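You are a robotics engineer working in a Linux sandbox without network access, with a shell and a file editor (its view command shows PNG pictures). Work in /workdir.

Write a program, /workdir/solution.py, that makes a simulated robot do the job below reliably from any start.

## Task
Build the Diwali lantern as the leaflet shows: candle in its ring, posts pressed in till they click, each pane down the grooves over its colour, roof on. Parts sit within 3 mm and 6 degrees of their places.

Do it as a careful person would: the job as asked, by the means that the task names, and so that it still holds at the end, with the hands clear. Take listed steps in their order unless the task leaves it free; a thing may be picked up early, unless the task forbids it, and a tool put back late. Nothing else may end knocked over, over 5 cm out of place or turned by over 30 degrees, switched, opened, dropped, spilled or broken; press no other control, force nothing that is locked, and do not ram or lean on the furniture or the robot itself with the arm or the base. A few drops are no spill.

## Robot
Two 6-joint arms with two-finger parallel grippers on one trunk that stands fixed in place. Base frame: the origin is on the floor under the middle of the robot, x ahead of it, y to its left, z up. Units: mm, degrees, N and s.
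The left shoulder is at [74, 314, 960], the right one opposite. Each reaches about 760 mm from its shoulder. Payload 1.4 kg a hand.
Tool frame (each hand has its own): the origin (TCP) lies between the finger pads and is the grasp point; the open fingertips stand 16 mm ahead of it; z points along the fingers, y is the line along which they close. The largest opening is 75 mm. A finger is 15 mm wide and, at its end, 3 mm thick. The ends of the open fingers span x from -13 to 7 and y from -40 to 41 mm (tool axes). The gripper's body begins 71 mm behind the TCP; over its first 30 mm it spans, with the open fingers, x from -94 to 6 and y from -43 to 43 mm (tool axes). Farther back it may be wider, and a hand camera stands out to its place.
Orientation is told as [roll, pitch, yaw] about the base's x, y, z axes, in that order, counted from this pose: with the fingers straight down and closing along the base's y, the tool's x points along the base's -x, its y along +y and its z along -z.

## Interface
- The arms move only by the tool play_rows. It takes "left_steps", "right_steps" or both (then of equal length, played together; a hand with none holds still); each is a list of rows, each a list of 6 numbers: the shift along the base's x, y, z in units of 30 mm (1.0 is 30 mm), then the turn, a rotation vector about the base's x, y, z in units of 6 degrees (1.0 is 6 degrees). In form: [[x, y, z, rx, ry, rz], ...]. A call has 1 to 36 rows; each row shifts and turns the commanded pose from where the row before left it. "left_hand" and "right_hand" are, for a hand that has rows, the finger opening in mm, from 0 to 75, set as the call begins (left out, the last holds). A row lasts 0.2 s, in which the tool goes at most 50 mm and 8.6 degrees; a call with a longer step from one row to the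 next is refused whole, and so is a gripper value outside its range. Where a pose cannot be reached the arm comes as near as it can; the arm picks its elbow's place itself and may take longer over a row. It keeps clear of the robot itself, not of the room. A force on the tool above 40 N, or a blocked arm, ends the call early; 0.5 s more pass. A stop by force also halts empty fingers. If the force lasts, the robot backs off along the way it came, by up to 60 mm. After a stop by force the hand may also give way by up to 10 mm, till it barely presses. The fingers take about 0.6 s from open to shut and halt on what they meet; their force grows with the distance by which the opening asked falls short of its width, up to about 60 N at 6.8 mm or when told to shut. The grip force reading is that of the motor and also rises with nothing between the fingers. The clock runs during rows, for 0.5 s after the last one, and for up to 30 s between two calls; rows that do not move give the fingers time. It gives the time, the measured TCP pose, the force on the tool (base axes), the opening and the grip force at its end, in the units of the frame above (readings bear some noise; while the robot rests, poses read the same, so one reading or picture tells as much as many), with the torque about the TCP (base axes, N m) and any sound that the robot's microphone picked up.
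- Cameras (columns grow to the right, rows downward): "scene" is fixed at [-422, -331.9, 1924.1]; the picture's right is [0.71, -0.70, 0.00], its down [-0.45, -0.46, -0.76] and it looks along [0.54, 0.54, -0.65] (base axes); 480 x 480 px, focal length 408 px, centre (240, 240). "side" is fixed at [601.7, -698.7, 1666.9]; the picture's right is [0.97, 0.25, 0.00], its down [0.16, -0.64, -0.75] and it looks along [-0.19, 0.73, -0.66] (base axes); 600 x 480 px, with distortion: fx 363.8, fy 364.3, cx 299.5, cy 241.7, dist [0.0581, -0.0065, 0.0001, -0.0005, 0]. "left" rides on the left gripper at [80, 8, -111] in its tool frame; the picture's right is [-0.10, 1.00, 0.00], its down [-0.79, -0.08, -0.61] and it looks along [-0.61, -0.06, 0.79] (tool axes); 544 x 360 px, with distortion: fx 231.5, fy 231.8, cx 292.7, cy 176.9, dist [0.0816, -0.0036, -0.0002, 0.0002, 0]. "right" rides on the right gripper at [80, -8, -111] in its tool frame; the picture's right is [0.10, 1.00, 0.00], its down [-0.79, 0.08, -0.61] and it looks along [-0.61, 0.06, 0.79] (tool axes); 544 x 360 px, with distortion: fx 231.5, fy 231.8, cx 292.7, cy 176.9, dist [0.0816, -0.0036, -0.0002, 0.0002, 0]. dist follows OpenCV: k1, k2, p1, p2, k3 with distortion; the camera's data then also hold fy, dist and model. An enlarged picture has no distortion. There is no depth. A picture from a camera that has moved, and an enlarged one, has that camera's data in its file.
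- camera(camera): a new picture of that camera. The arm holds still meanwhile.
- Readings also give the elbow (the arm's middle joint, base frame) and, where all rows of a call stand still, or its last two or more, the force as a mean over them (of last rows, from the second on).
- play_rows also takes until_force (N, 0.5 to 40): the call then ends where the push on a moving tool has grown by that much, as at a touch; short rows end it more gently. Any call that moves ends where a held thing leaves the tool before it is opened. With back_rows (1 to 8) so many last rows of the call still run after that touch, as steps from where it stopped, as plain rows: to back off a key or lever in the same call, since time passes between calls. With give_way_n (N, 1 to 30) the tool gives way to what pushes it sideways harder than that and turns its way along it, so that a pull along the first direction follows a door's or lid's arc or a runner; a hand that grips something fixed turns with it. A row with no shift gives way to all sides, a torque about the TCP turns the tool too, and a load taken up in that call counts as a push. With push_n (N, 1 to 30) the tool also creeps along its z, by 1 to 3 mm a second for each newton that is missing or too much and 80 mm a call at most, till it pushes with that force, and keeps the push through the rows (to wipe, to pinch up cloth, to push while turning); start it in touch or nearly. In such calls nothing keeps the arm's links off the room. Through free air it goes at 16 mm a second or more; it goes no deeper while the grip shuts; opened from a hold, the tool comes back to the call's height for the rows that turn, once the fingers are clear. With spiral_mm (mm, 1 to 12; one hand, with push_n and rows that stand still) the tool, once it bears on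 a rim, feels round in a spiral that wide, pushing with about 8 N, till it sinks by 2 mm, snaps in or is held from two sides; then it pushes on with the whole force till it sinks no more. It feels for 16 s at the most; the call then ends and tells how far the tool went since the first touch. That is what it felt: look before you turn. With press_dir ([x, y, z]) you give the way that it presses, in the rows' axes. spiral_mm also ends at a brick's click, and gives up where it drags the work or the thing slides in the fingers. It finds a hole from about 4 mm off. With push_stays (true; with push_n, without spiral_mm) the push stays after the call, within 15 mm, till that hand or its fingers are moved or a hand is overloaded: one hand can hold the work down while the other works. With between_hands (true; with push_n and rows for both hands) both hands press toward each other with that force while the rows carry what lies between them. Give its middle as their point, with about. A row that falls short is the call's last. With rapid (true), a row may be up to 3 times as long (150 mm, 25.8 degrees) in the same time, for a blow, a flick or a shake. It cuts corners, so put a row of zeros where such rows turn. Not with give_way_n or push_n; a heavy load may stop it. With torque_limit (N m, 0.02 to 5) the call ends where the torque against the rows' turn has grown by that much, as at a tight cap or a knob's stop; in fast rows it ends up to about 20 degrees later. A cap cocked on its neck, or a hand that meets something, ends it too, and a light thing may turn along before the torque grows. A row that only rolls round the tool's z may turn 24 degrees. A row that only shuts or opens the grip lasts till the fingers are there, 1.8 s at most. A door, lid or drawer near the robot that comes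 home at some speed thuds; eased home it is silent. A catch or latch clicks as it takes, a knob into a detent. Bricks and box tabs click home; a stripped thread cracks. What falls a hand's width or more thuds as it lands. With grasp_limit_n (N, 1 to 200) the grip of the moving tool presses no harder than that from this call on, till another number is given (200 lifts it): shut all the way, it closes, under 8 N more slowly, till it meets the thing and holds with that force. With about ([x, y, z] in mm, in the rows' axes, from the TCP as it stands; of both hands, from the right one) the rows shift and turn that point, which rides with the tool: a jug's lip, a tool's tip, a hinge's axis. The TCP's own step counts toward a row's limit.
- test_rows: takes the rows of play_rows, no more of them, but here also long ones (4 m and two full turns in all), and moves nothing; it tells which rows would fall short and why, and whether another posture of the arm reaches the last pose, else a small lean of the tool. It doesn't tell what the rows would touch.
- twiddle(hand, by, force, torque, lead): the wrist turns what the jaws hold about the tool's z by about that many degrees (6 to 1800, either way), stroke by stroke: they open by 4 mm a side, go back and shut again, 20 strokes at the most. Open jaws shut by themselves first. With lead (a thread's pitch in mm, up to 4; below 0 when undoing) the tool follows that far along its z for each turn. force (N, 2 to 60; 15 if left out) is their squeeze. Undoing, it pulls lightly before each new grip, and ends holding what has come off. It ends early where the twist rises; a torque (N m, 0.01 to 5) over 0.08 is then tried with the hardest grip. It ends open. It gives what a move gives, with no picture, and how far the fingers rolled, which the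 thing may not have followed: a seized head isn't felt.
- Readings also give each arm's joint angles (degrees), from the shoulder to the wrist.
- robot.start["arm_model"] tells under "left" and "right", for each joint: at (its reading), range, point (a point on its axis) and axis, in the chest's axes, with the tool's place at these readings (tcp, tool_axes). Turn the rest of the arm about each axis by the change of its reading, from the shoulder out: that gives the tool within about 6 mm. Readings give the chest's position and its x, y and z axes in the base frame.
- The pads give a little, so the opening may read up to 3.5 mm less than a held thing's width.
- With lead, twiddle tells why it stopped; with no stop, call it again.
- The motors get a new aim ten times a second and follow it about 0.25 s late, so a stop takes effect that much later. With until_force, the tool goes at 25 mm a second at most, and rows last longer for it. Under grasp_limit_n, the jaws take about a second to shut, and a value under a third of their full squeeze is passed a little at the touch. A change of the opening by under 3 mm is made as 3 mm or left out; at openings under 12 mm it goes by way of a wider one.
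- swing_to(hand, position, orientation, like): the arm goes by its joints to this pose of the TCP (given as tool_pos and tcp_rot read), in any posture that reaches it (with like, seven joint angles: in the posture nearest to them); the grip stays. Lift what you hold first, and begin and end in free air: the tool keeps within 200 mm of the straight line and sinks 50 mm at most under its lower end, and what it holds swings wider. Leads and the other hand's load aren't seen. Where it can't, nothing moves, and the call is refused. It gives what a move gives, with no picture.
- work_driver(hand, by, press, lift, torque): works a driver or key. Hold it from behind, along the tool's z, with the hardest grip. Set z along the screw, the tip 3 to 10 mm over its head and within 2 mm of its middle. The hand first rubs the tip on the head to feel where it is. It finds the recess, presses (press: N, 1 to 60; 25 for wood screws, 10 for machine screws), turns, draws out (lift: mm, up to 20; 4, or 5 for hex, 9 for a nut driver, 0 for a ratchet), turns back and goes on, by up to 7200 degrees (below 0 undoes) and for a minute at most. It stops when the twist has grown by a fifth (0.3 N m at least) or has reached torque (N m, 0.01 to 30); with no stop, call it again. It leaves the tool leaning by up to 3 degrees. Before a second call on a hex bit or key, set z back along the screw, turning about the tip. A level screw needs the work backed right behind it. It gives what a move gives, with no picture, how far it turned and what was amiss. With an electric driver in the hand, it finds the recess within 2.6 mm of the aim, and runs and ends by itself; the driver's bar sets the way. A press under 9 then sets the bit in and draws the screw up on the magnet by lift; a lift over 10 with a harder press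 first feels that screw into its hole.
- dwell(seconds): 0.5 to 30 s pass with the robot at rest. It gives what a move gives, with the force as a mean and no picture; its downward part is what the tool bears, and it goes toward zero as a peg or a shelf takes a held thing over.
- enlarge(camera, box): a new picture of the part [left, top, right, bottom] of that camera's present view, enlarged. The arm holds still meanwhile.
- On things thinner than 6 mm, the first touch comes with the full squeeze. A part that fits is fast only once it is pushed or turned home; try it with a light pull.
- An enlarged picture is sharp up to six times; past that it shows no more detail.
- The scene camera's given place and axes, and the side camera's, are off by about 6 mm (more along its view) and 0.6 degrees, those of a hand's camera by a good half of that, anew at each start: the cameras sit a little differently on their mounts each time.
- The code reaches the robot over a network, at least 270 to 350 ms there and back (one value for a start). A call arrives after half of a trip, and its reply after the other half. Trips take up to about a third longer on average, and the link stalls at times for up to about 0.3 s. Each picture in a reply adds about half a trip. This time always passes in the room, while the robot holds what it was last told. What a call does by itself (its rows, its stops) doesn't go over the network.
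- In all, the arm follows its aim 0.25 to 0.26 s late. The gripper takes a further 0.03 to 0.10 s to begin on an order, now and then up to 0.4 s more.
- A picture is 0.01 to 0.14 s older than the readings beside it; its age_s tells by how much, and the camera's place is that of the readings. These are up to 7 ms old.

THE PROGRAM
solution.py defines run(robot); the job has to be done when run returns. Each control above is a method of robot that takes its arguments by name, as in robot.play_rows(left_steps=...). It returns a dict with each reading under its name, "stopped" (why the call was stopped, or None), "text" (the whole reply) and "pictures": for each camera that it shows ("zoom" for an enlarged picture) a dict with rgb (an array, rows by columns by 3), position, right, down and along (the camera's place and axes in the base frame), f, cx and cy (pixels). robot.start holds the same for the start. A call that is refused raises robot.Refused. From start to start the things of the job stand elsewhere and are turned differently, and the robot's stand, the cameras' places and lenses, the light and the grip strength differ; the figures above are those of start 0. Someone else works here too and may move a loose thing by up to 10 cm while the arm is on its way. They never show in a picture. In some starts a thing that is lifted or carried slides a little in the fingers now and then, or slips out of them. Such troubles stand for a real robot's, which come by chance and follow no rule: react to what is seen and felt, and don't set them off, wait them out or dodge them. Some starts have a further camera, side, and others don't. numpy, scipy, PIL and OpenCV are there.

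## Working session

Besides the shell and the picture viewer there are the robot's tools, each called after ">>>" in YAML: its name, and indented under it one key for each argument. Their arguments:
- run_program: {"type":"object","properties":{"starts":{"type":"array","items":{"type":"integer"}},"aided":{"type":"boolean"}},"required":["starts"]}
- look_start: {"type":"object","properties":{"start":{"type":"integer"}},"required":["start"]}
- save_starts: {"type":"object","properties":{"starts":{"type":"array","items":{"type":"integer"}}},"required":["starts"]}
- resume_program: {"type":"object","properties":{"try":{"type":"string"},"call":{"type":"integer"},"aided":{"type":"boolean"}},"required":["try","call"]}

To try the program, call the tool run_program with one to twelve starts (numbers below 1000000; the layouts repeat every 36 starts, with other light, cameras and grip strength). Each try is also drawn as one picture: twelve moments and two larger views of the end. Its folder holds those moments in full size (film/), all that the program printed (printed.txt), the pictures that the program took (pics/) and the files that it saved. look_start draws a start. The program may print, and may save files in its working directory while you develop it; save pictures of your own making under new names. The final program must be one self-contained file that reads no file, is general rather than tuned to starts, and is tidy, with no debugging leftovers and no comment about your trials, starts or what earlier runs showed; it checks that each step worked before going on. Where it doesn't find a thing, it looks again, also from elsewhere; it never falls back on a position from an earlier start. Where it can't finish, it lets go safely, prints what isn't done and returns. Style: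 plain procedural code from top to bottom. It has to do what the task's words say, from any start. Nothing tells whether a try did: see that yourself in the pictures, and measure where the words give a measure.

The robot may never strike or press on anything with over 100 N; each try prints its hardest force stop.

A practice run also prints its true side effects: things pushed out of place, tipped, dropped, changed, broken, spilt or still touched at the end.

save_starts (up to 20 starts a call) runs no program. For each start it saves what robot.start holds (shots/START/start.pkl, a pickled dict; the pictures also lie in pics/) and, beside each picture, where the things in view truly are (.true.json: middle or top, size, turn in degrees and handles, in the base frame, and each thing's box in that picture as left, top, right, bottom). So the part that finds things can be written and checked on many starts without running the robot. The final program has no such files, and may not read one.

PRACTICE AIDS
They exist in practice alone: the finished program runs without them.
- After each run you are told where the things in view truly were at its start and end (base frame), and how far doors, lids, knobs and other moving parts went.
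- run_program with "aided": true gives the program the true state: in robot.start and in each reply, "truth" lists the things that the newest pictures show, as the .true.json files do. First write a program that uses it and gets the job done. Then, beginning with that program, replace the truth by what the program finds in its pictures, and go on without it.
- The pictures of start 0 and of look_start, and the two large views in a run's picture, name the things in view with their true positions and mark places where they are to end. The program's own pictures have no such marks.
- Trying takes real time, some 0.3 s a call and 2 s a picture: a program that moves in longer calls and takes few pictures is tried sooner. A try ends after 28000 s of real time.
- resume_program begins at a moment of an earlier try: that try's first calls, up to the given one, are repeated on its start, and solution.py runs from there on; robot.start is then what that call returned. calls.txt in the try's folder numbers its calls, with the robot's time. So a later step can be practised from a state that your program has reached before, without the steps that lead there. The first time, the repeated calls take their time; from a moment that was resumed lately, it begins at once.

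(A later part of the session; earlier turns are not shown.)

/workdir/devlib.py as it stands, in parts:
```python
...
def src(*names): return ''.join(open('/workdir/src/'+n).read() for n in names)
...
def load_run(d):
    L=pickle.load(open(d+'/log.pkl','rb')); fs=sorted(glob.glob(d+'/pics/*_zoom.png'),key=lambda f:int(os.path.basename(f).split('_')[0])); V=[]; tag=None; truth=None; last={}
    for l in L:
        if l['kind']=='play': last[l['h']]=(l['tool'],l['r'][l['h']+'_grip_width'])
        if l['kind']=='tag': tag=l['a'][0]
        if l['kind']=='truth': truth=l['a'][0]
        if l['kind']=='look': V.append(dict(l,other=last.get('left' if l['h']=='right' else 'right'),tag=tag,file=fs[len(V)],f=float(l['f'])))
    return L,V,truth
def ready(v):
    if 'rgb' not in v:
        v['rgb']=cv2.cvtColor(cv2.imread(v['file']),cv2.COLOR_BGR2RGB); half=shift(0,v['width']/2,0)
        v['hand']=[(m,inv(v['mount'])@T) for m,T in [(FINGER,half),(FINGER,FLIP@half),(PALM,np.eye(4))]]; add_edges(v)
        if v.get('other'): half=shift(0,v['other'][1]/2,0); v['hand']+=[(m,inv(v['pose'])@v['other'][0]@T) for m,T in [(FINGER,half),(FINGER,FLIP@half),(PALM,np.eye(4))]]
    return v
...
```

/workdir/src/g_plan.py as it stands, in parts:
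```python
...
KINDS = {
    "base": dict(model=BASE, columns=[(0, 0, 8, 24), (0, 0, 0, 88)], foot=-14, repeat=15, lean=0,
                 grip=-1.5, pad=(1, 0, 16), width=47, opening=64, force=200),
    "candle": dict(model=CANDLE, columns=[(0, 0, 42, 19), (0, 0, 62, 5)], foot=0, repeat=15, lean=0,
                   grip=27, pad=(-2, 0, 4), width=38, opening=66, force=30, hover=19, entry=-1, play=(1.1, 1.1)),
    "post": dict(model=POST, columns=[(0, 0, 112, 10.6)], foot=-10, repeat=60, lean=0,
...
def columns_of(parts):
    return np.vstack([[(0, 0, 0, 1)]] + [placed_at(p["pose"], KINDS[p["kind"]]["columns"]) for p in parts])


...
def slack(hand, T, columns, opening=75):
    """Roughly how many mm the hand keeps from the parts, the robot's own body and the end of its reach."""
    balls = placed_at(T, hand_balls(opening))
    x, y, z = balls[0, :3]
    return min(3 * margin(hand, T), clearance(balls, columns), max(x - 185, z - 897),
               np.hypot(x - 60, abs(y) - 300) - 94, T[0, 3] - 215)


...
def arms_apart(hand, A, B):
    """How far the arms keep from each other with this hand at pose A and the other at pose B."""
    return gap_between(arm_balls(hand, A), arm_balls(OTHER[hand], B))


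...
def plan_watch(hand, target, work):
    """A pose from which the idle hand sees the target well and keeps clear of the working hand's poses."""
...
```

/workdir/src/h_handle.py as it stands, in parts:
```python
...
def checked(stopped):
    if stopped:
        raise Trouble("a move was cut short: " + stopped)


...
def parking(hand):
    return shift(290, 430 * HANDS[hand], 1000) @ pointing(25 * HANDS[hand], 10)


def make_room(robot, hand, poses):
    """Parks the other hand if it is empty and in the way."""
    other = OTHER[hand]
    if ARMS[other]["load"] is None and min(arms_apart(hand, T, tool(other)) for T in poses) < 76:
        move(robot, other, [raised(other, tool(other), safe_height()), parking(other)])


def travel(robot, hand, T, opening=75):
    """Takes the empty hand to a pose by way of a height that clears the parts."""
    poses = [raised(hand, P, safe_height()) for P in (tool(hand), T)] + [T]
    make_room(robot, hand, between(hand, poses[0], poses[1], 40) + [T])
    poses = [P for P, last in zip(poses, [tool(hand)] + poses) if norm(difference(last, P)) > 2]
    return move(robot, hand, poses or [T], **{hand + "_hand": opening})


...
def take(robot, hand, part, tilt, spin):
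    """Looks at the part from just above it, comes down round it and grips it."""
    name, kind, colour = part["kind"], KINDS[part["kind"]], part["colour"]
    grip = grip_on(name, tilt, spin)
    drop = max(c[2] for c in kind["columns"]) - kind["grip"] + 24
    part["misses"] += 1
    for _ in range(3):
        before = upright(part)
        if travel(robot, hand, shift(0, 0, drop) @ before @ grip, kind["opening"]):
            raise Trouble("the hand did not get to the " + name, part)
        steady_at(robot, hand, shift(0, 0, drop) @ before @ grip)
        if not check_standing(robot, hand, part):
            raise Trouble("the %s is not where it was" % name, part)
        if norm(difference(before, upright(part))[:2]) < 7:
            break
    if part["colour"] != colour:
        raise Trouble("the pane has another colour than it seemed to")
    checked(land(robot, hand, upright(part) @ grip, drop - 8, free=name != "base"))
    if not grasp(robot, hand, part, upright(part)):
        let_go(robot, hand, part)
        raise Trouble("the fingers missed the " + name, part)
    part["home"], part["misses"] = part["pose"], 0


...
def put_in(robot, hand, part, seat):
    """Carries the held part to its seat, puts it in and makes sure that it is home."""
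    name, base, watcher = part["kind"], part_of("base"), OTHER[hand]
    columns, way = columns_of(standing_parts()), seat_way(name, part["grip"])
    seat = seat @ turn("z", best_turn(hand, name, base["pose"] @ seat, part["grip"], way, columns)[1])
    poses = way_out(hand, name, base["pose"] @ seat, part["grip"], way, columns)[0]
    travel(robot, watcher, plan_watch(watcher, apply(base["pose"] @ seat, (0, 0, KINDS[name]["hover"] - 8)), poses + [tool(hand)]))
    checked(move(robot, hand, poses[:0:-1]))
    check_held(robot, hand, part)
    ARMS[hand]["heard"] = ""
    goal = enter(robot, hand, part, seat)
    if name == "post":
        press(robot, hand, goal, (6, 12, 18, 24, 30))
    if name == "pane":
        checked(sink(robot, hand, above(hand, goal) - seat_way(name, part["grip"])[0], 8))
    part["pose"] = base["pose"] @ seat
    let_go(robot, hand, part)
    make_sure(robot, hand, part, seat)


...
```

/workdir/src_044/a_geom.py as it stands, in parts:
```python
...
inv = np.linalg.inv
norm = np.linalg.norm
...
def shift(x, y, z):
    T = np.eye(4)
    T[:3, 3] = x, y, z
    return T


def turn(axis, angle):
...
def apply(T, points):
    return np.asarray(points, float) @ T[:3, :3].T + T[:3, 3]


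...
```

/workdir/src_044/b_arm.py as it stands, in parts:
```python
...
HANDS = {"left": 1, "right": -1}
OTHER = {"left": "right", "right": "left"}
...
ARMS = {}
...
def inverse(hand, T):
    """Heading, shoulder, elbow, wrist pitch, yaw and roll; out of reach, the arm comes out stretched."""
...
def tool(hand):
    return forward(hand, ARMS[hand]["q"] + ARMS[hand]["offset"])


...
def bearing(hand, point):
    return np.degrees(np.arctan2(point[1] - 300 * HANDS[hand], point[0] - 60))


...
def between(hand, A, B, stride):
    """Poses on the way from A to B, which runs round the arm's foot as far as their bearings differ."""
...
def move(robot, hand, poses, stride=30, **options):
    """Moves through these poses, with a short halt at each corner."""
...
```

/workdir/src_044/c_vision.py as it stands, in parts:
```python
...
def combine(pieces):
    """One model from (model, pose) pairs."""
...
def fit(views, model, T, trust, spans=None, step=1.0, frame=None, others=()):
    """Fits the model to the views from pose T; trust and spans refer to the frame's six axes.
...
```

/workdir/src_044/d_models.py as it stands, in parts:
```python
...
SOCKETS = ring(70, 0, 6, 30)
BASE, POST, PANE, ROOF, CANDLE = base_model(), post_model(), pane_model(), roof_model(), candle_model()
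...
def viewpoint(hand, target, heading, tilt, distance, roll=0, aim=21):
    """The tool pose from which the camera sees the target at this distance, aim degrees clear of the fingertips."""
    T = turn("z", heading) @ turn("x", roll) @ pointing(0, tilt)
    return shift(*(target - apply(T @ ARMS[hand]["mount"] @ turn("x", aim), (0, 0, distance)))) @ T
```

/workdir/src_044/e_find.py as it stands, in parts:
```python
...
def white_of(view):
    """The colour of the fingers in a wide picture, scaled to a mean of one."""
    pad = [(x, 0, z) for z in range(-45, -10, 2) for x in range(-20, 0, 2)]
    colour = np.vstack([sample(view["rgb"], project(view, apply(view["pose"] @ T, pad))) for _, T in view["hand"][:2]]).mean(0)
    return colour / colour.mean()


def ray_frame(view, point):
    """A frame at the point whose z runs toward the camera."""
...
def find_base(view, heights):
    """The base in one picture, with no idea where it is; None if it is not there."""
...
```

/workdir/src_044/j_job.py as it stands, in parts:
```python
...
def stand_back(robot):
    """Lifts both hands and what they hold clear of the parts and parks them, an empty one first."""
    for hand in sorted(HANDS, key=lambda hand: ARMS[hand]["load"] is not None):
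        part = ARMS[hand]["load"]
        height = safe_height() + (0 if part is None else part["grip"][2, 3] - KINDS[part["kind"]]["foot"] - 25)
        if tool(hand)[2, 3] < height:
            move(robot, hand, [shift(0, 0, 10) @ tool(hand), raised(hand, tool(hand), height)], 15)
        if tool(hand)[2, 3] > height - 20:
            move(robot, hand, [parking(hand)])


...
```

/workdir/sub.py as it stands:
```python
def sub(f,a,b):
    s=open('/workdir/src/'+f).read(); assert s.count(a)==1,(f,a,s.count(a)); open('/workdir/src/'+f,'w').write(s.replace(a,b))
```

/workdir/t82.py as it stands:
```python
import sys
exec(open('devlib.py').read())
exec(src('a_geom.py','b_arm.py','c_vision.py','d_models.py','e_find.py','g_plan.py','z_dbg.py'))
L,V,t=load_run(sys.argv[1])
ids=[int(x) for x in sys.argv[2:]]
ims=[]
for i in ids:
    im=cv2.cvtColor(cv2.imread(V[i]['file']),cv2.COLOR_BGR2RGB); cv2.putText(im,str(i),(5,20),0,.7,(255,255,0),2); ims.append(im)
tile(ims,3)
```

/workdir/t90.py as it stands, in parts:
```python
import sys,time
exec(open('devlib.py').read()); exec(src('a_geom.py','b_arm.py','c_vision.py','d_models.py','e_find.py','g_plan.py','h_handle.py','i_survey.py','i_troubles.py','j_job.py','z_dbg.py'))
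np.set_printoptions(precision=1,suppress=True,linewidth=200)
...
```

```bash
cd /workdir && python show.py 044_start63 plan,retry,standing,held,fused,play 60 96 | cut -c1-330 | head -60; echo; python show.py 044_start65 all,look,play | cut -c1-200 | head -70
```

```text
60 play left t107 [304.8 -68.5 788. ] F [-0.1 -1.4  3.2] w 46.7 None []
61 play left t109 [305.1 -67.6 790.7] F [ -0.6  -0.4 -11.9] w 46.7 None []
62 play left t110 [305.6 -67.8 791.6] F [ -0.7   0.8 -13.8] w 46.7 None []
63 play left t112 [306.1 -68.7 792.5] F [  0.4   0.9 -15.6] w 46.7 None []
64 play left t113 [306.7 -68.9 793.7] F [  0.4  -0.1 -15.5] w 46.7 None []
65 play left t115 [338.8 -77.  794.1] F [ -2.5   3.9 -15.3] w 46.7 None []
66 play left t118 [338.3 -77.3 788.2] F [-0.8  1.1  1.3] w 46.7 None []
67 play left t119 [338.4 -77.4 788.4] F [-1.6  1.2  0.8] w 46.7 None []
68 play left t121 [339.5 -76.  788.5] F [ 0.1 -0.6  1.5] w 63.7 None []
69 play left t123 [339.6 -74.1 808.4] F [-0.3 -0.1 -0.7] w 63.7 None []
70 standing base 27 P(338.9 -77.6 768.6 y34.1 l0.0) P(339.8 -77.5 772.4 y34.0 l0.2) 0.85
71 play left t129 [290.  429.7 999.3] F [1.2 0.2 0.2] w 74.7 None []
71 plan candle 14.93 right 20 75
72 play right t135 [259.1 192.2 845.6] F [ 1.2 -0.1  0.3] w 65.9 None []
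73 standing candle 28 P(263.0 194.0 754.6 y0.0 l0.0) P(261.7 198.6 758.9 y0.4 l0.9) 0.76
74 play right t139 [259.6 195.4 791.9] F [ 0.3 -0.7  1. ] w 65.9 None []
75 play right t142 [257.8 193.3 786.9] F [-0.8 -2.4  0.2] w 36.6 None []
76 play right t144 [259.6 189.8 815.8] F [ 2.   4.8 -1.5] w 36.6 None []
77 play right t146 [253.4 172.  927.9] F [-0.9 -2.5 -2.4] w 36.6 None []
78 held candle 29 P(254.5 177.2 899.9 y0.8 l1.0) P(254.4 176.9 900.7 y0.9 l0.5) 0.75
79 play left t151 [411.  144.7 996.8] F [-3.6  0.6 -2. ] w 74.7 None []
80 play right t153 [300.   90.5 927.2] F [1.1 3.8 0.5] w 36.6 None ['right hand out of reach, approached as far as the arm can: row 4 (row 4: the arm would meet the other arm; short by 30.0 mm and 4.0 degrees)']
80 retry a move was cut short: out of reach
81 play left t155 [413.7 141.2 997.4] F [2.2 0.2 0.5] w 74.7 None []
82 play right t156 [301.   89.8 926.8] F [1.  2.8 0.6] w 36.6 None ['right hand out of reach, approached as far as the arm can: row 1 (row 1: the arm would meet the other arm; short by 7.0 mm and 1.0 degrees)']
83 play left t157 [414.  141.6 997.2] F [1.1 0.  0. ] w 74.7 None ['left hand out of reach, approached as far as the arm can: row 1 (row 1: the arm would meet the other arm; short by 20.0 mm and 6.0 degrees)']
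84 play right t158 [304.   85.3 932.6] F [0.6 1.9 0.3] w 36.6 None []
85 play right t159 [303.9  85.2 932. ] F [0.5 2.3 0.1] w 36.6 None ['right hand out of reach, approached as far as the arm can: row 1 (row 1: the arm would meet the other arm; short by 24.0 mm and 3.0 degrees)']
86 play left t160 [414.1 141.5 997.2] F [-0.7 -0.2  0. ] w 74.7 None ['left hand out of reach, approached as far as the arm can: row 1 (row 1: the arm would meet the other arm; short by 23.0 mm and 6.0 degrees)']
87 standing base 30 P(339.8 -77.5 772.4 y34.0 l0.0) P(335.5 -78.5 768.5 y33.9 l0.1) 0.84
88 play left t162 [414.1 141.4 997.1] F [-0.7  0.9  0.2] w 74.7 None ['left hand out of reach, approached as far as the arm can: row 1 (row 1: the arm would meet the other arm; short by 33.0 mm and 3.0 degrees)']
89 play right t163 [303.9  85.  931.9] F [0.4 2.1 1. ] w 36.6 None ['right hand out of reach, approached as far as the arm can: row 1 (row 1: the arm would meet the other arm; short by 33.0 mm and 5.0 degrees)']
89 retry a move was cut short: out of reach
90 play left t165 [413.5 141.8 996.3] F [ 0.1 -0.7  1.2] w 74.7 None []
91 play right t166 [304.2  85.  931.8] F [0.2 0.2 0.6] w 36.6 None ['right hand out of reach, approached as far as the arm can: row 1 (row 1: the arm would meet the other arm; short by 5.0 mm and 1.0 degrees)']
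92 play left t167 [413.5 141.8 996.2] F [ 0.5 -0.1 -0.1] w 74.7 None ['left hand out of reach, approached as far as the arm can: row 1 (row 1: the arm would meet the other arm; short by 20.0 mm and 6.0 degrees)']
93 play right t168 [304.2  81.1 937.9] F [-1.8 -0.7 -1.5] w 36.6 None ['right hand out of reach, approached as far as the arm can: row 3 (row 3: the arm would meet the other arm; short by 9.0 mm and 0.0 degrees)']
94 play right t170 [304.2  81.1 937.9] F [-1.5 -0.1 -0.8] w 36.6 None ['right hand out of reach, approached as far as the arm can: row 1 (row 1: the arm would meet the other arm; short by 42.0 mm and 5.0 degrees)']
95 play left t171 [413.6 141.8 996.1] F [ 1.4 -0.4  2. ] w 74.7 None ['left hand out of reach, approached as far as the arm can: row 1 (row 1: the arm would meet the other arm; short by 25.0 mm and 6.0 degrees)']
96 standing base 31 P(335.5 -78.5 768.5 y33.9 l0.0) P(335.6 -78.5 768.3 y34.0 l0.1) 0.85

1 play left t2 [290.3 428.1 997.6] F [1.  0.  0.1] w 75.0 None []
2 play right t4 [ 290.1 -430.4 1002.5] F [ 0.7 -0.1  0. ] w 75.0 None []
3 play left t6 [ 329.8  202.  1004.6] F [-1.2  0.5 -0.6] w 75.0 None []
4 look left 0
5 look left 1
6 play left t10 [ 287.2  131.1 1004.5] F [-1.8  2.3 -1.6] w 75.0 None []
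7 look left 2
8 play left t14 [ 369.6  199.9 1003. ] F [ 0.7 -0.5 -0.6] w 75.0 None []
9 look left 3
10 play left t17 [ 301.9  259.3 1003.8] F [ 0.7 -1.4  0.6] w 75.0 None []
11 look left 4
12 play left t21 [ 398.2  100.1 1002.1] F [-3.   2.5 -1.3] w 75.0 None []
13 look left 5
14 play left t25 [289.8 428.6 999.6] F [ 1.3  0.2 -0.2] w 75.0 None []
15 play left t26 [289.8 428.7 999.6] F [-0.8  0.1 -0.9] w 75.0 None []
16 play right t27 [ 289.5 -428.5  999.9] F [-3.3  0.8 -1.3] w 75.0 None []
17 play left t30 [ 329.6  199.8 1004.6] F [1.  0.  0.7] w 75.0 None []
18 look left 6
19 look left 7
20 play left t34 [ 288.3  130.8 1004.8] F [-2.2  2.4 -1.5] w 75.0 None []
21 look left 8
22 play left t37 [ 370.5  199.4 1005.2] F [ 0.2 -0.6  0.4] w 75.0 None []
23 look left 9
24 play left t41 [ 299.9  258.1 1006.4] F [-0.2 -0.5  0. ] w 75.0 None []
25 look left 10
26 play left t44 [ 398.5   99.9 1005.9] F [-3.2  2.1 -1.8] w 75.0 None []
27 look left 11
28 play left t49 [ 292.5  430.2 1000.9] F [0.9 0.8 0.2] w 75.0 None []
29 play left t50 [ 292.5  430.2 1000.9] F [ 1.1 -0.3  0.7] w 75.0 None []
30 play right t51 [ 290.7 -430.2 1002. ] F [ 0.5 -1.2  0.7] w 75.0 None []
31 play left t54 [ 331.1  198.2 1003.8] F [-1.7  0.7 -2.2] w 75.0 None []
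32 look left 12
33 look left 13
34 play left t57 [ 290.3  130.9 1005.1] F [-2.9  2.8 -1.4] w 75.0 None []
35 look left 14
36 play left t61 [ 372.3  200.4 1006.2] F [ 0.3 -0.1 -0.1] w 75.0 None []
37 look left 15
38 play left t64 [ 302.4  258.6 1004.6] F [ 2.3 -0.5  1.2] w 75.0 None []
39 look left 16
40 play left t68 [ 401.3   99.7 1006.3] F [0.4 0.1 0.5] w 75.0 None []
41 look left 17
42 play left t72 [ 290.1  428.8 1000.5] F [2.2 0.3 1.2] w 75.0 None []
43 play left t73 [289.  428.2 999.6] F [-0.2 -1.1 -0.6] w 75.0 None []
44 play right t74 [ 290.6 -430.5 1001.3] F [-1.  -0.3 -0.2] w 75.0 None []
```

```bash
cd /workdir && python t82.py runs/044_start65 0 1 2 3 4 5; cat devlib.py
```

```text
import sys,json,pickle,glob,os
def src(*names): return ''.join(open('/workdir/src/'+n).read() for n in names)
def view_from(f):
    f=f.replace('.png',''); j=json.load(open(f+'.json')); rgb=cv2.cvtColor(cv2.imread(f+'.png'),cv2.COLOR_BGR2RGB)
    if 'dist' in j:
        K=np.array([[j['f'],0,j['cx']],[0,j['fy'],j['cy']],[0,0,1]]); K2=K.copy(); K2[1,1]=K[0,0]; rgb=cv2.undistort(rgb,K,np.array(j['dist']),None,K2)
    T=np.eye(4); u,_,v=np.linalg.svd(np.array([j['right'],j['down'],j['along']]).T); T[:3,:3]=u@v; T[:3,3]=j['position']
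    V=dict(rgb=rgb,pose=T,f=j['f'],centre=np.array([j['cx'],j['cy']]),hand=[]); add_edges(V); return V
def draw(view,items,s=2,others=()):
    im=cv2.resize(view['rgb'],None,fx=s,fy=s,interpolation=cv2.INTER_CUBIC)
    for m,T,*col in items:
        p,d=visible(view,m,T,others)
        if not len(p): continue
        uv,n=outline(view,T,p,d); g,c=nearest_edges(view,uv,n,1.5)
        for q,nn,gg,cc in zip(uv,n,g,c):
            t=np.array([nn[1],-nn[0]])*1.5/s; a,b=[tuple((((q+k*t)+.5)*s*16-8).astype(int).tolist()) for k in(-1,1)]
            cv2.line(im,a,b,col[0] if col else ((0,255,255) if abs(gg)<1 and cc>.2 else (0,0,255)),1,cv2.LINE_AA,4)
    return im
def save(f,im): cv2.imwrite(f,cv2.cvtColor(np.clip(im,0,255).astype(np.uint8),cv2.COLOR_RGB2BGR))
def tile(ims,cols,f='/workdir/v/a.png'):
    h=max(i.shape[0] for i in ims); w=max(i.shape[1] for i in ims); W=np.zeros((h*((len(ims)+cols-1)//cols),w*cols,3),np.uint8)
    for k,i in enumerate(ims): W[k//cols*h:k//cols*h+i.shape[0],k%cols*w:k%cols*w+i.shape[1]]=i
    save(f,W)
def load_run(d):
    L=pickle.load(open(d+'/log.pkl','rb')); fs=sorted(glob.glob(d+'/pics/*_zoom.png'),key=lambda f:int(os.path.basename(f).split('_')[0])); V=[]; tag=None; truth=None; last={}
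    for l in L:
        if l['kind']=='play': last[l['h']]=(l['tool'],l['r'][l['h']+'_grip_width'])
        if l['kind']=='tag': tag=l['a'][0]
        if l['kind']=='truth': truth=l['a'][0]
        if l['kind']=='look': V.append(dict(l,other=last.get('left' if l['h']=='right' else 'right'),tag=tag,file=fs[len(V)],f=float(l['f'])))
    return L,V,truth
def ready(v):
    if 'rgb' not in v:
        v['rgb']=cv2.cvtColor(cv2.imread(v['file']),cv2.COLOR_BGR2RGB); half=shift(0,v['width']/2,0)
        v['hand']=[(m,inv(v['mount'])@T) for m,T in [(FINGER,half),(FINGER,FLIP@half),(PALM,np.eye(4))]]; add_edges(v)
        if v.get('other'): half=shift(0,v['other'][1]/2,0); v['hand']+=[(m,inv(v['pose'])@v['other'][0]@T) for m,T in [(FINGER,half),(FINGER,FLIP@half),(PALM,np.eye(4))]]
    return v
def pairs(kind,runs,every=1):
    out=[]
    for r in runs:
      for d in sorted(glob.glob('runs/'+r+'*')):
        L,V,truth=load_run(d); M=[l['a'] for l in L if l['kind']=='measure']
        todo=[(a,b) for a,b in zip(M[::2],M[1::2]) if a[0]==kind and min(a[5],b[5])>.5 and b[4]>.4][::every]
        for a,b in todo:
            out.append(dict(run=d,ids=(a[1],b[1]),views=[dict(ready(dict(V[m[1]])),pose=inv(m[3])@V[m[1]]['pose']) for m in (a,b)],T=inv(a[3])@a[2],T0=inv(a[3])@a[2]))
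            for v in out[-1]['views']: del v['field']
    return out
def things(t,n): return sorted([x for x in t if n in x['name']],key=lambda t:t['centre'])
def paramfit(fn,p,items,rounds=4,prior=2.0,trust=(15,15,15,4,4,4),radius=0.7):
    """items: dicts with views (list), T"""
    from scipy.spatial import cKDTree
    p=dict(p); names=list(p)
    for r in range(rounds):
        M=fn(**p); D=[]
        for n in names:
            S=fn(**dict(p,**{n:p[n]+1e-3}))['samples']; key=lambda s:np.c_[s[:,:3],abs(s[:,3:6])]
            dd,i=cKDTree(key(S)).query(key(M['samples'])); D.append(np.where(dd[:,None]<.06,(S[i,:3]-M['samples'][:,:3])/1e-3,0))
        tree=cKDTree(M['samples'][:,:6]); H=np.eye(len(names))/prior**2; g=np.zeros(len(names)); sh=[]
        for it in items:
            tr=np.array(it.get('trust',trust),float)
            it['T'],s,_=fit(it['views'],M,it['T'],tr,others=it.get('others',())); T=it['T']; sh.append(s); it['share']=s; A=0;b=0
            for v in it['views']:
                pts,dirs=visible(v,M,T,it.get('others',()))
                if len(pts)<5: continue
                idx=tree.query(np.c_[pts,dirs])[1]; uv,n=outline(v,T,pts,dirs); px=v['f']/norm(apply(T,pts.mean(0))-v['pose'][:3,3])
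                gap,c=nearest_edges(v,uv,n,max(radius*px,1.5)); sc=max(.5*radius*px,.6); w=.25*c/(1+(gap/sc)**2)**2/sc**2
                J=[((project(v,apply(T@N,pts))-uv)*n).sum(1)/.01 for N in pose_of(.01*np.eye(6))]+[((project(v,apply(T,pts+.01*d[idx]))-uv)*n).sum(1)/.01 for d in D]
                J=np.array(J).T; A=A+J.T@(J*w[:,None]); b=b+J.T@(w*gap)
            if np.ndim(A)==0: continue
            K=A[6:,:6]@inv(A[:6,:6]+np.diag(1/tr**2)); H+=A[6:,6:]-K@A[:6,6:]; g+=b[6:]-K@b[:6]
        dx=np.linalg.solve(H,g)*1.3
        for n,d in zip(names,dx): p[n]+=d
        print(' '.join('%s=%.2f'%(n,p[n]) for n in names),'share %.2f'%np.mean(sh))
    print('sd',np.sqrt(np.diag(inv(H))).round(2)); return p
```

View /workdir/v/a.png

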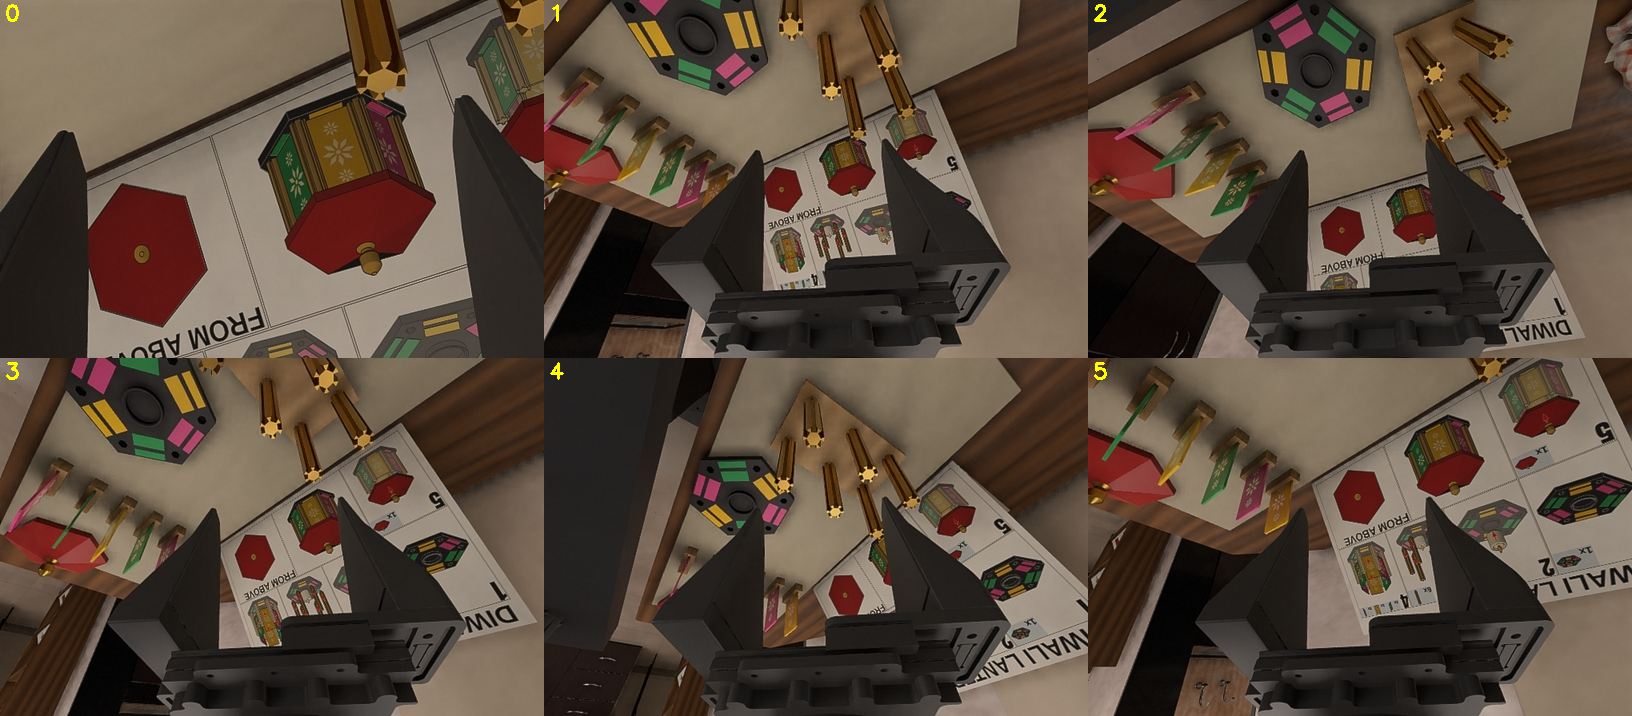

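```bash
cd /workdir && cat > t95.py <<'E'
exec(open('devlib.py').read())
exec(src('a_geom.py','b_arm.py','c_vision.py','d_models.py','e_find.py','f_calib.py','g_plan.py','h_handle.py','i_survey.py','z_dbg.py'))
L,V,t=load_run('runs/044_start65')
for hand,side in HANDS.items():
    ARMS[hand]=dict(offset=np.zeros(6),mount=shift(80.5, 7.9 * side, -110.6) @ turn("z", 90 + 5.6 * side) @ turn("x", -37.74),load=None)
for i in range(1,6):
    v=ready(V[i]); v['white']=white_of(v); B=find_base(v,range(700,850,35)); print(i,None if B is None else B[:3,3].round())
for b in ([284,68,767],[274,68,767],[264,68,760],[300,-80,767],[260,-80,767],[250,130,767],[560,-100,767],[560,140,767],[600,0,767]):
  b=np.array(b,float)
  for hand in HANDS:
    n=[]
    for distance in range(300, 600, 45):
        tried = [viewpoint(hand, b, bearing(hand, b) + d, tilt, distance, roll) for d, tilt, roll in itertools.product((-35, -18, 0, 18, 35), (5, 20, 35), (-12, 12))]
        n.append(len([T for T in tried if slack(hand, T, columns_of([])) > 8 and T[2, 3] > b[2] + 180]))
    print(b,hand,n)
E
python t95.py
```

```text
1 [275.  63. 768.]
2 [273.  66. 768.]
3 [277.  63. 770.]
4 [276.  61. 770.]
5 None
[284.  68. 767.] left [0, 12, 7, 0, 0, 0, 0]
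[284.  68. 767.] right [0, 10, 10, 5, 4, 1, 0]
[274.  68. 767.] left [0, 8, 6, 0, 0, 0, 0]
[274.  68. 767.] right [0, 9, 9, 5, 4, 1, 0]
[264.  68. 760.] left [0, 7, 7, 0, 0, 0, 0]
[264.  68. 760.] right [0, 9, 8, 6, 4, 1, 0]
[300. -80. 767.] left [0, 11, 11, 7, 4, 1, 0]
[300. -80. 767.] right [0, 13, 9, 1, 0, 0, 0]
[260. -80. 767.] left [0, 7, 7, 5, 4, 1, 0]
[260. -80. 767.] right [0, 7, 4, 0, 0, 0, 0]
[250. 130. 767.] left [0, 5, 1, 0, 0, 0, 0]
[250. 130. 767.] right [0, 4, 6, 5, 4, 1, 0]
[ 560. -100.  767.] left [0, 0, 8, 9, 8, 8, 6]
[ 560. -100.  767.] right [0, 8, 16, 16, 12, 9, 6]
[560. 140. 767.] left [0, 8, 16, 16, 12, 9, 5]
[560. 140. 767.] right [0, 0, 8, 8, 8, 8, 6]
[600.   0. 767.] left [0, 4, 12, 12, 9, 8, 6]
[600.   0. 767.] right [0, 4, 12, 12, 9, 8, 6]
```

```bash
cd /workdir && python - <<'E'
from sub import sub
sub('i_survey.py','''    for distance in range(300, 600, 45):
        tried = [viewpoint(hand, b, bearing(hand, b) + d, tilt, distance, roll)
                 for d, tilt, roll in itertools.product((-35, -18, 0, 18, 35), (5, 20, 35), (-12, 12))]
        poses += [T for T in tried if slack(hand, T, columns_of([])) > 8 and T[2, 3] > b[2] + 180]
        if distance > 300 and len(poses) > 16:
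            break
    else:
        return []
''','''    for step, distance in itertools.product((17.5, 26, 9), range(345, 600, 45)):
        tried = [viewpoint(hand, b, bearing(hand, b) + k * step, tilt, distance, roll)
                 for k, tilt, roll in itertools.product(range(-2, 3), (5, 20, 35), (-12, 12))]
        poses += [T for T in tried if slack(hand, T, columns_of([])) > 8 and T[2, 3] > b[2] + 180]
        if len(poses) > 16:
            break
    if len(poses) < 5:
        return []
''')
E
cat > t95.py <<'E'
exec(open('devlib.py').read())
exec(src('a_geom.py','b_arm.py','c_vision.py','d_models.py','e_find.py','f_calib.py','g_plan.py','h_handle.py','i_survey.py','z_dbg.py'))
np.set_printoptions(precision=0,suppress=True,linewidth=200)
for hand,side in HANDS.items():
    ARMS[hand]=dict(offset=np.zeros(6),mount=shift(80.5, 7.9 * side, -110.6) @ turn("z", 90 + 5.6 * side) @ turn("x", -37.74),load=None)
for b in ([275,63,768],[264,68,760],[300,-80,767],[260,-80,767],[250,130,767],[400,0,767],[560,-100,767],[600,0,767]):
  b=np.array(b,float)
  for hand in HANDS:
    poses=[]
    for step, distance in itertools.product((17.5, 26, 9), range(345, 600, 45)):
        tried = [viewpoint(hand, b, bearing(hand, b) + k * step, tilt, distance, roll)
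                 for k, tilt, roll in itertools.product(range(-2, 3), (5, 20, 35), (-12, 12))]
        poses += [T for T in tried if slack(hand, T, columns_of([])) > 8 and T[2, 3] > b[2] + 180]
        if len(poses) > 16:
            break
    Q = np.array([inverse(hand, T) for T in poses])
    chosen = [norm(Q - Q.mean(0), axis=1).argmax()]
    while len(chosen) < 5:
        chosen.append(np.min([norm(Q - Q[k], axis=1) for k in chosen], 0).argmax())
    print(b,hand,step,distance,len(poses),np.ptp(Q[chosen],axis=0))
L,V,t=load_run('runs/044_start63')
last={}
n=0
for l in L:
    if l['kind'] in('play','look'): n+=1
    if l['kind']=='play':
        last[l['h']]=l['tool']
        if 76<=n<=86: print(n,l['h'],l['tool'][:3,3],inverse(l['h'],l['tool']),'apart %.0f'%arms_apart('right',last['right'],last['left']), l['r'][l['h']+'_elbow'])
E
python t95.py
```

```text
[275.  63. 768.] left 26 345 23 [ 49.  43.  44.  27.  34. 126.]
[275.  63. 768.] right 17.5 390 17 [31. 51. 58. 35. 32. 81.]
[264.  68. 760.] left 26 345 23 [ 61.  38.  33.  18.  41. 128.]
[264.  68. 760.] right 17.5 390 17 [32. 51. 58. 34. 32. 81.]
[300. -80. 767.] left 17.5 390 22 [27. 52. 65. 40. 30. 89.]
[300. -80. 767.] right 17.5 390 22 [ 61.  42.  45.  27.  49. 112.]
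[260. -80. 767.] left 17.5 435 19 [30. 56. 56. 30. 24. 89.]
[260. -80. 767.] right 26 345 19 [ 64.  34.  36.  21.  41. 110.]
[250. 130. 767.] left 9 345 18 [24. 27. 27. 14. 12. 88.]
[250. 130. 767.] right 17.5 480 19 [37. 53. 53. 30. 35. 96.]
[400.   0. 767.] left 17.5 390 33 [ 51.  45.  62.  42.  58. 114.]
[400.   0. 767.] right 17.5 390 33 [ 51.  45.  62.  42.  58. 114.]
[ 560. -100.  767.] left 17.5 435 17 [31. 28. 56. 43. 47. 94.]
[ 560. -100.  767.] right 17.5 390 24 [ 54.  40.  55.  43.  72. 111.]
[600.   0. 767.] left 17.5 435 28 [37. 41. 57. 40. 49. 86.]
[600.   0. 767.] right 17.5 435 28 [37. 41. 57. 40. 49. 86.]
76 right [260. 190. 816.] [ 67.  59. -36.  49.   3.  -7.] apart 149 [158.1, -73.8, 1095.9]
77 right [253. 172. 928.] [ 67.  52. -50.  69.   3.  -8.] apart 140 [151.9, -90.0, 1121.0]
79 left [411. 145. 997.] [-19.  24. -19.  83. -25.  85.] apart 37 [182.0, 253.9, 1200.1]
80 right [300.  91. 927.] [ 58.  35. -20.  57.   2.  -4.] apart -2 [154.0, -153.9, 1175.0]
81 left [414. 141. 997.] [-20.  24. -20.  83. -25.  85.] apart -2 [182.0, 253.0, 1199.9]
82 right [301.  90. 927.] [ 58.  35. -20.  57.   2.  -4.] apart -2 [154.0, -153.9, 1175.0]
83 left [414. 142. 997.] [-20.  24. -20.  82. -25.  85.] apart -2 [182.0, 254.0, 1200.0]
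84 right [304.  85. 933.] [ 57.  36. -22.  59.   2.  -4.] apart -2 [156.0, -155.1, 1175.0]
85 right [304.  85. 932.] [ 57.  35. -22.  59.   2.  -4.] apart -2 [156.0, -155.1, 1175.0]
86 left [414. 142. 997.] [-20.  24. -20.  82. -25.  85.] apart -2 [181.9, 253.1, 1200.1]
```

```bash
cd /workdir && python - <<'E'
from sub import sub
sub('h_handle.py','''    travel(robot, watcher, plan_watch(watcher, apply(base["pose"] @ seat, (0, 0, KINDS[name]["hover"] - 8)), poses + [tool(hand)]))
    checked(move(robot, hand, poses[:0:-1]))
''','''    watch = plan_watch(watcher, apply(base["pose"] @ seat, (0, 0, KINDS[name]["hover"] - 8)), poses)
    carry = [tool(hand)] + between(hand, tool(hand), poses[2], 40)
    if min(arms_apart(hand, T, watch) for T in carry) < 60:
        make_room(robot, hand, carry)
        checked(move(robot, hand, poses[2:]))
    travel(robot, watcher, watch)
    checked(move(robot, hand, poses[:0:-1]))
''')
sub('j_job.py','''        if tool(hand)[2, 3] > height - 20:
            move(robot, hand, [parking(hand)])
''','''        for _ in range(3):
            if tool(hand)[2, 3] < height - 20 or not move(robot, hand, [parking(hand)]):
                break
            away = tool(hand)[:2, 3] - tool(OTHER[hand])[:2, 3]
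            move(robot, hand, [shift(*50 * away / norm(away), 0) @ tool(hand)])
''')
sub('j_job.py','''and parks them, an empty one first."""''','''and parks them, an empty one first and round the other if need be."""''')
E
./mk.sh; python show.py 044_start71 plan,retry,standing,frame,fused,entry,seated | cut -c1-200 | grep -B14 -A8 retry; python show.py 044_start51 entry,retry,spiral,fused | awk '{print $2,$3}' | uniq -c | tr '\n' ';'
```

```text
1875 solution.py
422 frame 153 P(433.3 15.7 767.3 y34.2 l0.0) P(433.3 15.7 767.3 y34.2 l0.0) 0.00
422 frame 154 P(433.3 15.7 767.3 y34.2 l0.0) P(429.6 11.2 764.4 y33.6 l0.1) 0.58
422 fused roof [-3.2  2.9 17.6  0.9  0.9  0.2] [1.1 0.3 0.7 0.2 0.2 0.3]
425 frame 155 P(431.6 16.6 767.7 y34.0 l0.0) P(431.6 16.6 767.7 y34.0 l0.0) 0.00
425 frame 156 P(431.6 16.6 767.7 y34.0 l0.0) P(429.7 11.2 764.3 y33.6 l0.1) 0.58
425 fused roof [-1.7  2.6 17.9  0.7  0.3  0.2] [1.1 0.3 0.7 0.2 0.2 0.3]
428 frame 157 P(431.9 17.0 767.8 y33.9 l0.0) P(431.9 17.0 767.8 y33.9 l0.0) 0.00
428 frame 158 P(431.9 17.0 767.8 y33.9 l0.0) P(429.8 11.1 764.4 y33.6 l0.1) 0.58
428 fused roof [-2.   2.3 14.4  0.6  0.3 -0.1] [1.1 0.3 0.7 0.2 0.2 0.3]
431 frame 159 P(431.9 16.8 767.9 y33.9 l0.0) P(431.9 16.8 767.9 y33.9 l0.0) 0.00
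431 frame 160 P(431.9 16.8 767.9 y33.9 l0.0) P(430.1 17.8 770.2 y34.3 l0.7) 0.46
431 fused roof [-3.5  1.7 12.9  0.2  0.5 -0.3] [1.2 0.3 0.7 0.2 0.3 0.3]
434 frame 161 P(432.3 20.7 772.4 y34.3 l0.0) P(432.3 20.7 772.4 y34.3 l0.0) 0.00
434 frame 162 P(432.3 20.7 772.4 y34.3 l0.0) P(429.7 18.6 775.2 y34.0 l0.2) 0.40
434 retry the base is not where it was
441 standing base 163 P(432.3 20.7 772.4 y34.3 l0.0) P(431.5 13.4 767.7 y33.7 l0.2) 0.60
447 frame 165 P(431.5 13.4 767.7 y33.7 l0.0) P(431.5 13.4 767.7 y33.7 l0.0) 0.00
447 frame 166 P(431.5 13.4 767.7 y33.7 l0.0) P(431.1 13.0 764.3 y33.8 l0.1) 0.57
447 fused roof [-0.9 -0.1 21.5  0.2  0.1 -0. ] [1.1 0.3 0.7 0.2 0.2 0.3]
448 entry roof 0.69 [-0.2 -0.1 -0.3 -0.1  0.2 -0. ]
453 frame 167 P(432.1 15.8 767.2 y33.8 l0.0) P(430.5 12.8 764.5 y33.7 l0.2) 0.60
453 seated roof 167 P(432.9 14.9 869.8 y93.8 l0.3) P(430.5 12.8 764.5 y33.7 l0.2) 0.66 1 [-0.9 -0.7 -0.4  0.1 -0.3  0.1]
      2 fused candle;      1 entry candle;      4 fused post;      1 entry post;      1 play left;      7 fused post;      1 entry post;      1 play right;      4 fused post;      1 entry post;      3 fused post;      1 entry post;      1 play left;      1 spiral post;      1 play left;      1 fused post;      1 entry post;      1 play left;      5 fused post;      1 entry post;      4 fused post;      1 entry post;      1 play left;      5 fused post;      1 entry post;      3 fused post;      1 entry post;      1 play left;      1 spiral post;      4 fused post;      1 entry post;      1 play left;      1 spiral post;      3 fused post;      1 entry post;      1 play left;      1 spiral post;      1 play left;      2 fused pane;      1 entry pane;      3 fused pane;      1 entry pane;      2 fused pane;      1 entry pane;      3 fused pane;      1 entry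 pane;      2 fused pane;      1 entry pane;      6 fused pane;      1 entry pane;      4 fused roof;      1 entry roof;
```

```bash
cd /workdir && python show.py 044_start71 land,held,measure,play 417 449 | cut -c1-250
```

```text
417 play left t721 [ 390.8  217.3 1030.9] F [2.2 0.2 2. ] w 75.0 None []
418 play right t724 [ 426.2   11.8 1009. ] F [-1.6 -1.6 -2.4] w 20.9 None []
419 held roof 152 P(426.7 12.5 945.5 y94.4 l1.3) P(426.8 12.6 945.3 y94.4 l1.3) 0.76
420 play right t727 [427.7  11.8 951.9] F [0.2 0.2 0.3] w 20.9 None []
420 land right 8 True [-3.7 -2.5 -3.  -0.7  0.8 -0. ] [ 0.1 -0.   0.5  0.6 -0.1  0.1] [ 0.  -0.  -0.6  0.7 -0.  -0.1] [1 1 0 0 1 1] [ 40.7  35.1 -25.6  52.8  -1.4   6.2] [ 0.   0.   2.1 -1.9  0.   0. ]
422 held roof 153 P(428.8 12.4 888.3 y94.1 l1.1) P(428.7 12.5 888.3 y94.2 l1.0) 0.74
422 measure roof 153 P(428.7 12.5 888.3 y94.2 l1.0) P(433.3 15.7 767.3 y34.2 l0.0) [-2.9  4.8 18.   0.8  0.6  0. ] [3.  3.  3.  0.6 0.6 1. ]
422 measure roof 154 P(430.7 12.1 887.8 y94.4 l1.4) P(433.3 15.7 767.3 y34.2 l0.0) [-3.4  2.8 17.5  0.9  1.   0.2] [1.3 0.3 0.8 0.2 0.3 0.3]
423 play right t731 [427.8  12.8 952.2] F [-0.2  0.2 -0.5] w 20.9 None []
423 land right 8 True [-1.6 -1.3 -3.1 -0.3  0.6  0.1] [-0.1  0.1  0.3  0.2  0.2 -0.1] [-0.  -0.  -0.5  0.2  0.  -0.1] [1 1 0 0 1 1] [ 40.9  34.4 -24.5  52.1  -1.4   6.5] [ 0.   0.   2.1 -1.9  0.   0. ]
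425 held roof 155 P(429.1 14.3 888.6 y94.1 l0.5) P(429.1 14.3 888.6 y94.1 l0.5) 0.72
425 measure roof 155 P(429.1 14.3 888.6 y94.1 l0.5) P(431.6 16.6 767.7 y34.0 l0.0) [-2.1  2.6 17.9  0.5 -0.1  0.1] [3.  3.  3.  0.6 0.6 1. ]
425 measure roof 156 P(429.1 14.7 888.7 y94.2 l0.8) P(431.6 16.6 767.7 y34.0 l0.0) [-1.7  2.6 18.   0.7  0.4  0.2] [1.3 0.3 0.8 0.2 0.3 0.3]
426 play right t736 [427.9  12.6 948.8] F [-2.1 -1.8 -2.3] w 20.9 None []
426 land right 8 True [-1.6 -1.6 -6.5 -0.5  0.5 -0.1] [-0.   0.1  1.2 -0.6 -0.1  0.1] [ 0.  -0.1 -0.3 -0.3 -0.1 -0.1] [1 1 0 0 1 1] [ 40.9  34.4 -24.4  52.   -1.5   6.7] [ 0.   0.   2.1 -1.9  0.   0. ]
428 held roof 157 P(429.4 14.0 885.2 y93.8 l0.3) P(429.4 14.0 885.2 y93.8 l0.3) 0.75
428 measure roof 157 P(429.4 14.0 885.2 y93.8 l0.3) P(431.9 17.0 767.8 y33.9 l0.0) [-2.8  2.8 14.5  0.3  0.  -0.1] [3.  3.  3.  0.6 0.6 1. ]
428 measure roof 158 P(429.8 14.9 885.2 y93.8 l0.7) P(431.9 17.0 767.8 y33.9 l0.0) [-1.9  2.3 14.5  0.6  0.3 -0.1] [1.3 0.3 0.8 0.2 0.3 0.3]
429 play right t740 [428.8  13.7 951.8] F [-0.3 -0.7 -0.6] w 20.9 None []
429 land right 8 True [-0.6 -0.7 -3.6 -0.   0.2  0. ] [-0.1 -0.1  0.9 -0.6  0.2 -0. ] [ 0.  -0.2 -0.4 -0.6 -0.1 -0.1] [1 1 0 0 1 1] [ 40.9  34.5 -24.6  52.2  -1.7   6.6] [ 0.   0.   2.1 -1.9  0.   0. ]
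431 held roof 159 P(430.6 15.5 888.3 y94.0 l0.3) P(430.6 15.5 888.3 y94.0 l0.3) 0.72
431 measure roof 159 P(430.6 15.5 888.3 y94.0 l0.3) P(431.9 16.8 767.9 y33.9 l0.0) [-1.1  1.4 17.4  0.  -0.3  0. ] [3.  3.  3.  0.6 0.6 1. ]
431 measure roof 160 P(430.6 12.1 883.2 y93.5 l0.7) P(431.9 16.8 767.9 y33.9 l0.0) [-4.6  1.6 12.3  0.2  0.7 -0.4] [1.4 0.3 0.8 0.2 0.3 0.3]
432 play right t744 [430.1  18.6 958.5] F [-0.5  0.  -0.9] w 20.9 None []
432 land right 8 True [-0.   1.9 -1.4  0.1 -0.3 -0.1] [ 0.2 -0.1  0.5 -0.7 -0.2  0.2] [ 0.1 -0.2 -0.5 -0.6 -0.2 -0.1] [1 1 0 0 1 1] [ 40.9  34.8 -26.1  53.1  -1.1   6.5] [ 0.   0.   2.1 -1.9  0.   0. ]
434 held roof 161 P(432.4 21.0 895.0 y94.2 l1.0) P(432.4 21.0 895.0 y94.2 l1.0) 0.73
435 play left t747 [ 389.3  217.9 1029.6] F [ 0.1  0.7 -0.3] w 75.0 None []
436 play right t749 [430.2  18.7 957.2] F [-0.3  0.2 -0.4] w 20.9 None []
437 play left t753 [ 292.3  431.6 1002.5] F [ 1.7 -0.2  1.2] w 75.0 None []
438 play right t755 [430.3  19.  970.7] F [-2.5 -2.7 -2.6] w 20.9 None []
439 play right t759 [ 291.1 -432.4 1000.9] F [ 3.1 -0.8  0.4] w 20.9 None []
440 play left t762 [402.7  46.5 961. ] F [-3.6  2.6 -1.4] w 75.0 None []
442 play left t766 [ 388.8  213.6 1029. ] F [-0.2 -0.8 -0.2] w 75.0 None []
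443 play right t770 [ 429.8   12.9 1013.8] F [-1.9 -1.6 -2.2] w 20.9 None []
444 held roof 164 P(431.8 14.6 950.3 y93.9 l0.3) P(431.8 14.7 950.3 y93.9 l0.3) 0.76
445 play right t774 [430.2  12.5 955.2] F [-0.6  0.9  0.3] w 20.9 None []
445 land right 8 True [ 0.6  0.5  0.   0.2 -0.   0. ] [-0.1  0.1 -0.1 -0.1  0.2 -0. ] [-0.1 -0.2 -0.6 -0.3 -0.  -0.2] [1 1 0 0 1 1] [ 40.8  34.5 -24.6  52.6  -1.8   6.6] [ 0.   0.   2.1 -1.9  0.   0. ]
447 held roof 165 P(432.0 14.1 891.7 y93.7 l0.2) P(432.0 14.2 891.7 y93.8 l0.3) 0.76
447 measure roof 165 P(432.0 14.2 891.7 y93.8 l0.3) P(431.5 13.4 767.7 y33.7 l0.0) [ 0.8 -0.6 21.  -0.  -0.3  0.1] [3.  3.  3.  0.6 0.6 1. ]
447 measure roof 166 P(431.7 12.3 892.0 y93.7 l0.2) P(431.5 13.4 767.7 y33.7 l0.0) [-1.1 -0.2 21.4  0.2  0.1 -0. ] [1.3 0.3 0.7 0.2 0.3 0.3]
448 play right t777 [429.6  13.3 933.4] F [1.4 1.2 2. ] w 20.9 None []
449 play right t778 [429.7  13.3 933.4] F [-0.2 -0.9  1.1] w 20.9 None []
```

```bash
cd /workdir && cat > t96.py <<'E'
exec(open('devlib.py').read())
exec(src('a_geom.py','b_arm.py','c_vision.py','d_models.py','e_find.py','f_calib.py','g_plan.py','z_dbg.py'))
np.set_printoptions(precision=1,suppress=True,linewidth=200)
fr=[(BASE,np.eye(4))]+[(POST,shift(*s)) for s in SOCKETS]; pn=[(PANE,turn('z',60*k)@shift(60.62,0,0)) for k in range(6)]
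M1,M2=combine(fr),combine(fr+pn)
rng=np.random.default_rng(0); R=[]
for d in sorted(glob.glob('runs/044*')+glob.glob('runs/031*')):
    L,V,t=load_run(d); P=None; out=[]
    for l in L:
        if l['kind']=='held': P=l['a'][3] if l['a'][0]=='roof' else None
        if l['kind']=='seated': P=None
        if l['kind']=='frame' and P is not None and l['a'][3]>0.1:
            v=ready(V[l['a'][0]]); res=[]
            for M,oc in ((M1,pn),(M2,[])):
                rr=[]
                for k in range(3):
                    B=shift(*rng.normal(size=3)*2.5*(k>0))@l['a'][1]; others=[(m,B@T) for m,T in oc]+[(ROOF,P),(CANDLE,B)]
                    B = fit([v], M, B, [8, 8, 4, 0.6, 0.6, 1], [16, 16, 0, 0, 0, 0], 1.6, ray_frame(v, B[:3, 3]), others)[0]
                    B, share, spread = fit([v], M, B, [3, 3, 3, 0.6, 0.6, 1], [3, 3, 3, 0, 0, 2], 1.2, P, others)
                    rr.append(np.r_[apply(inv(ray_frame(v,l['a'][1][:3,3])),apply(B,(0,0,103))),share])
                res.append(np.array(rr))
            R.append(np.r_[res[0][:,3].mean(),res[1][:,3].mean(),np.ptp(res[0][:,:3],axis=0),np.ptp(res[1][:,:3],axis=0),np.median(res[1],0)[:3]-np.median(res[0],0)[:3]])
            out.append(R[-1])
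    if out: print(d[5:],len(out),(np.mean(out,0)[:2]*100).round(),np.max(out,0)[2:5],np.max(out,0)[5:8],np.mean(out,0)[8:],flush=True)
E
time python t96.py
```

```text
031_start39 6 [61. 58.] [0.  0.1 0.2] [0.  1.3 1.1] [-0.  -0.8  1.6]
031_start40 4 [59. 50.] [0.1 0.6 0.9] [0.  1.6 1.5] [ 0.1 -1.1  1.2]
031_start42 8 [58. 58.] [0.  0.  0.1] [0. 0. 0.] [ 0.1 -0.3  0. ]
031_start43 6 [56. 52.] [0.2 0.6 0.7] [0.1 0.5 0.7] [ 0.  -0.4  0.3]
031_start44 6 [59. 58.] [0.  0.  0.6] [0.1 1.  0.7] [-0.  -0.3 -0. ]
031_start46 5 [63. 62.] [0.2 1.6 2.1] [0.1 1.6 0.9] [ 0.  -0.5  0.9]
031_start47 4 [53. 54.] [ 1.9  0.2 13. ] [ 1.6  0.1 11.4] [ 0.  -0.3  0. ]
031_start49 6 [60. 60.] [0.1 0.8 1.3] [0.  0.  0.4] [-0.1 -0.4 -0.4]
044_start51 5 [64. 60.] [0.1 0.8 1.4] [0.1 0.7 2. ] [-0.1 -0.6 -0.3]
044_start55 4 [62. 56.] [0.  0.  0.1] [0.1 1.5 0.8] [ 0.  -0.6  1.3]
044_start61 9 [58. 56.] [0.1 1.7 1.2] [0.2 0.9 1.9] [-0.1 -0.6  0. ]
044_start62 3 [54. 50.] [ 1.5  0.6 10.4] [0.2 1.6 1.6] [-0.  -0.3  0.2]
044_start67 4 [59. 55.] [0.  0.  0.1] [0.1 0.3 1.4] [ 0.  -0.5 -0. ]
044_start69 4 [57. 58.] [0.1 1.3 1.6] [0.1 0.5 2.1] [-0.  -0.6  1. ]
044_start70 3 [60. 61.] [0.  0.  0.1] [0.1 0.6 0.9] [ 0.  -0.3  0.5]
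044_start71 7 [54. 52.] [ 2.4  3.  15.5] [1.5 0.8 8.5] [-0.2 -0.3 -2.1]
044_start72 5 [60. 53.] [ 1.5  1.  10.3] [ 1.6  1.1 10.9] [ 0.  -0.5 -0.4]
real	3m58.277s
user	3m57.036s
sys	0m2.195s
```

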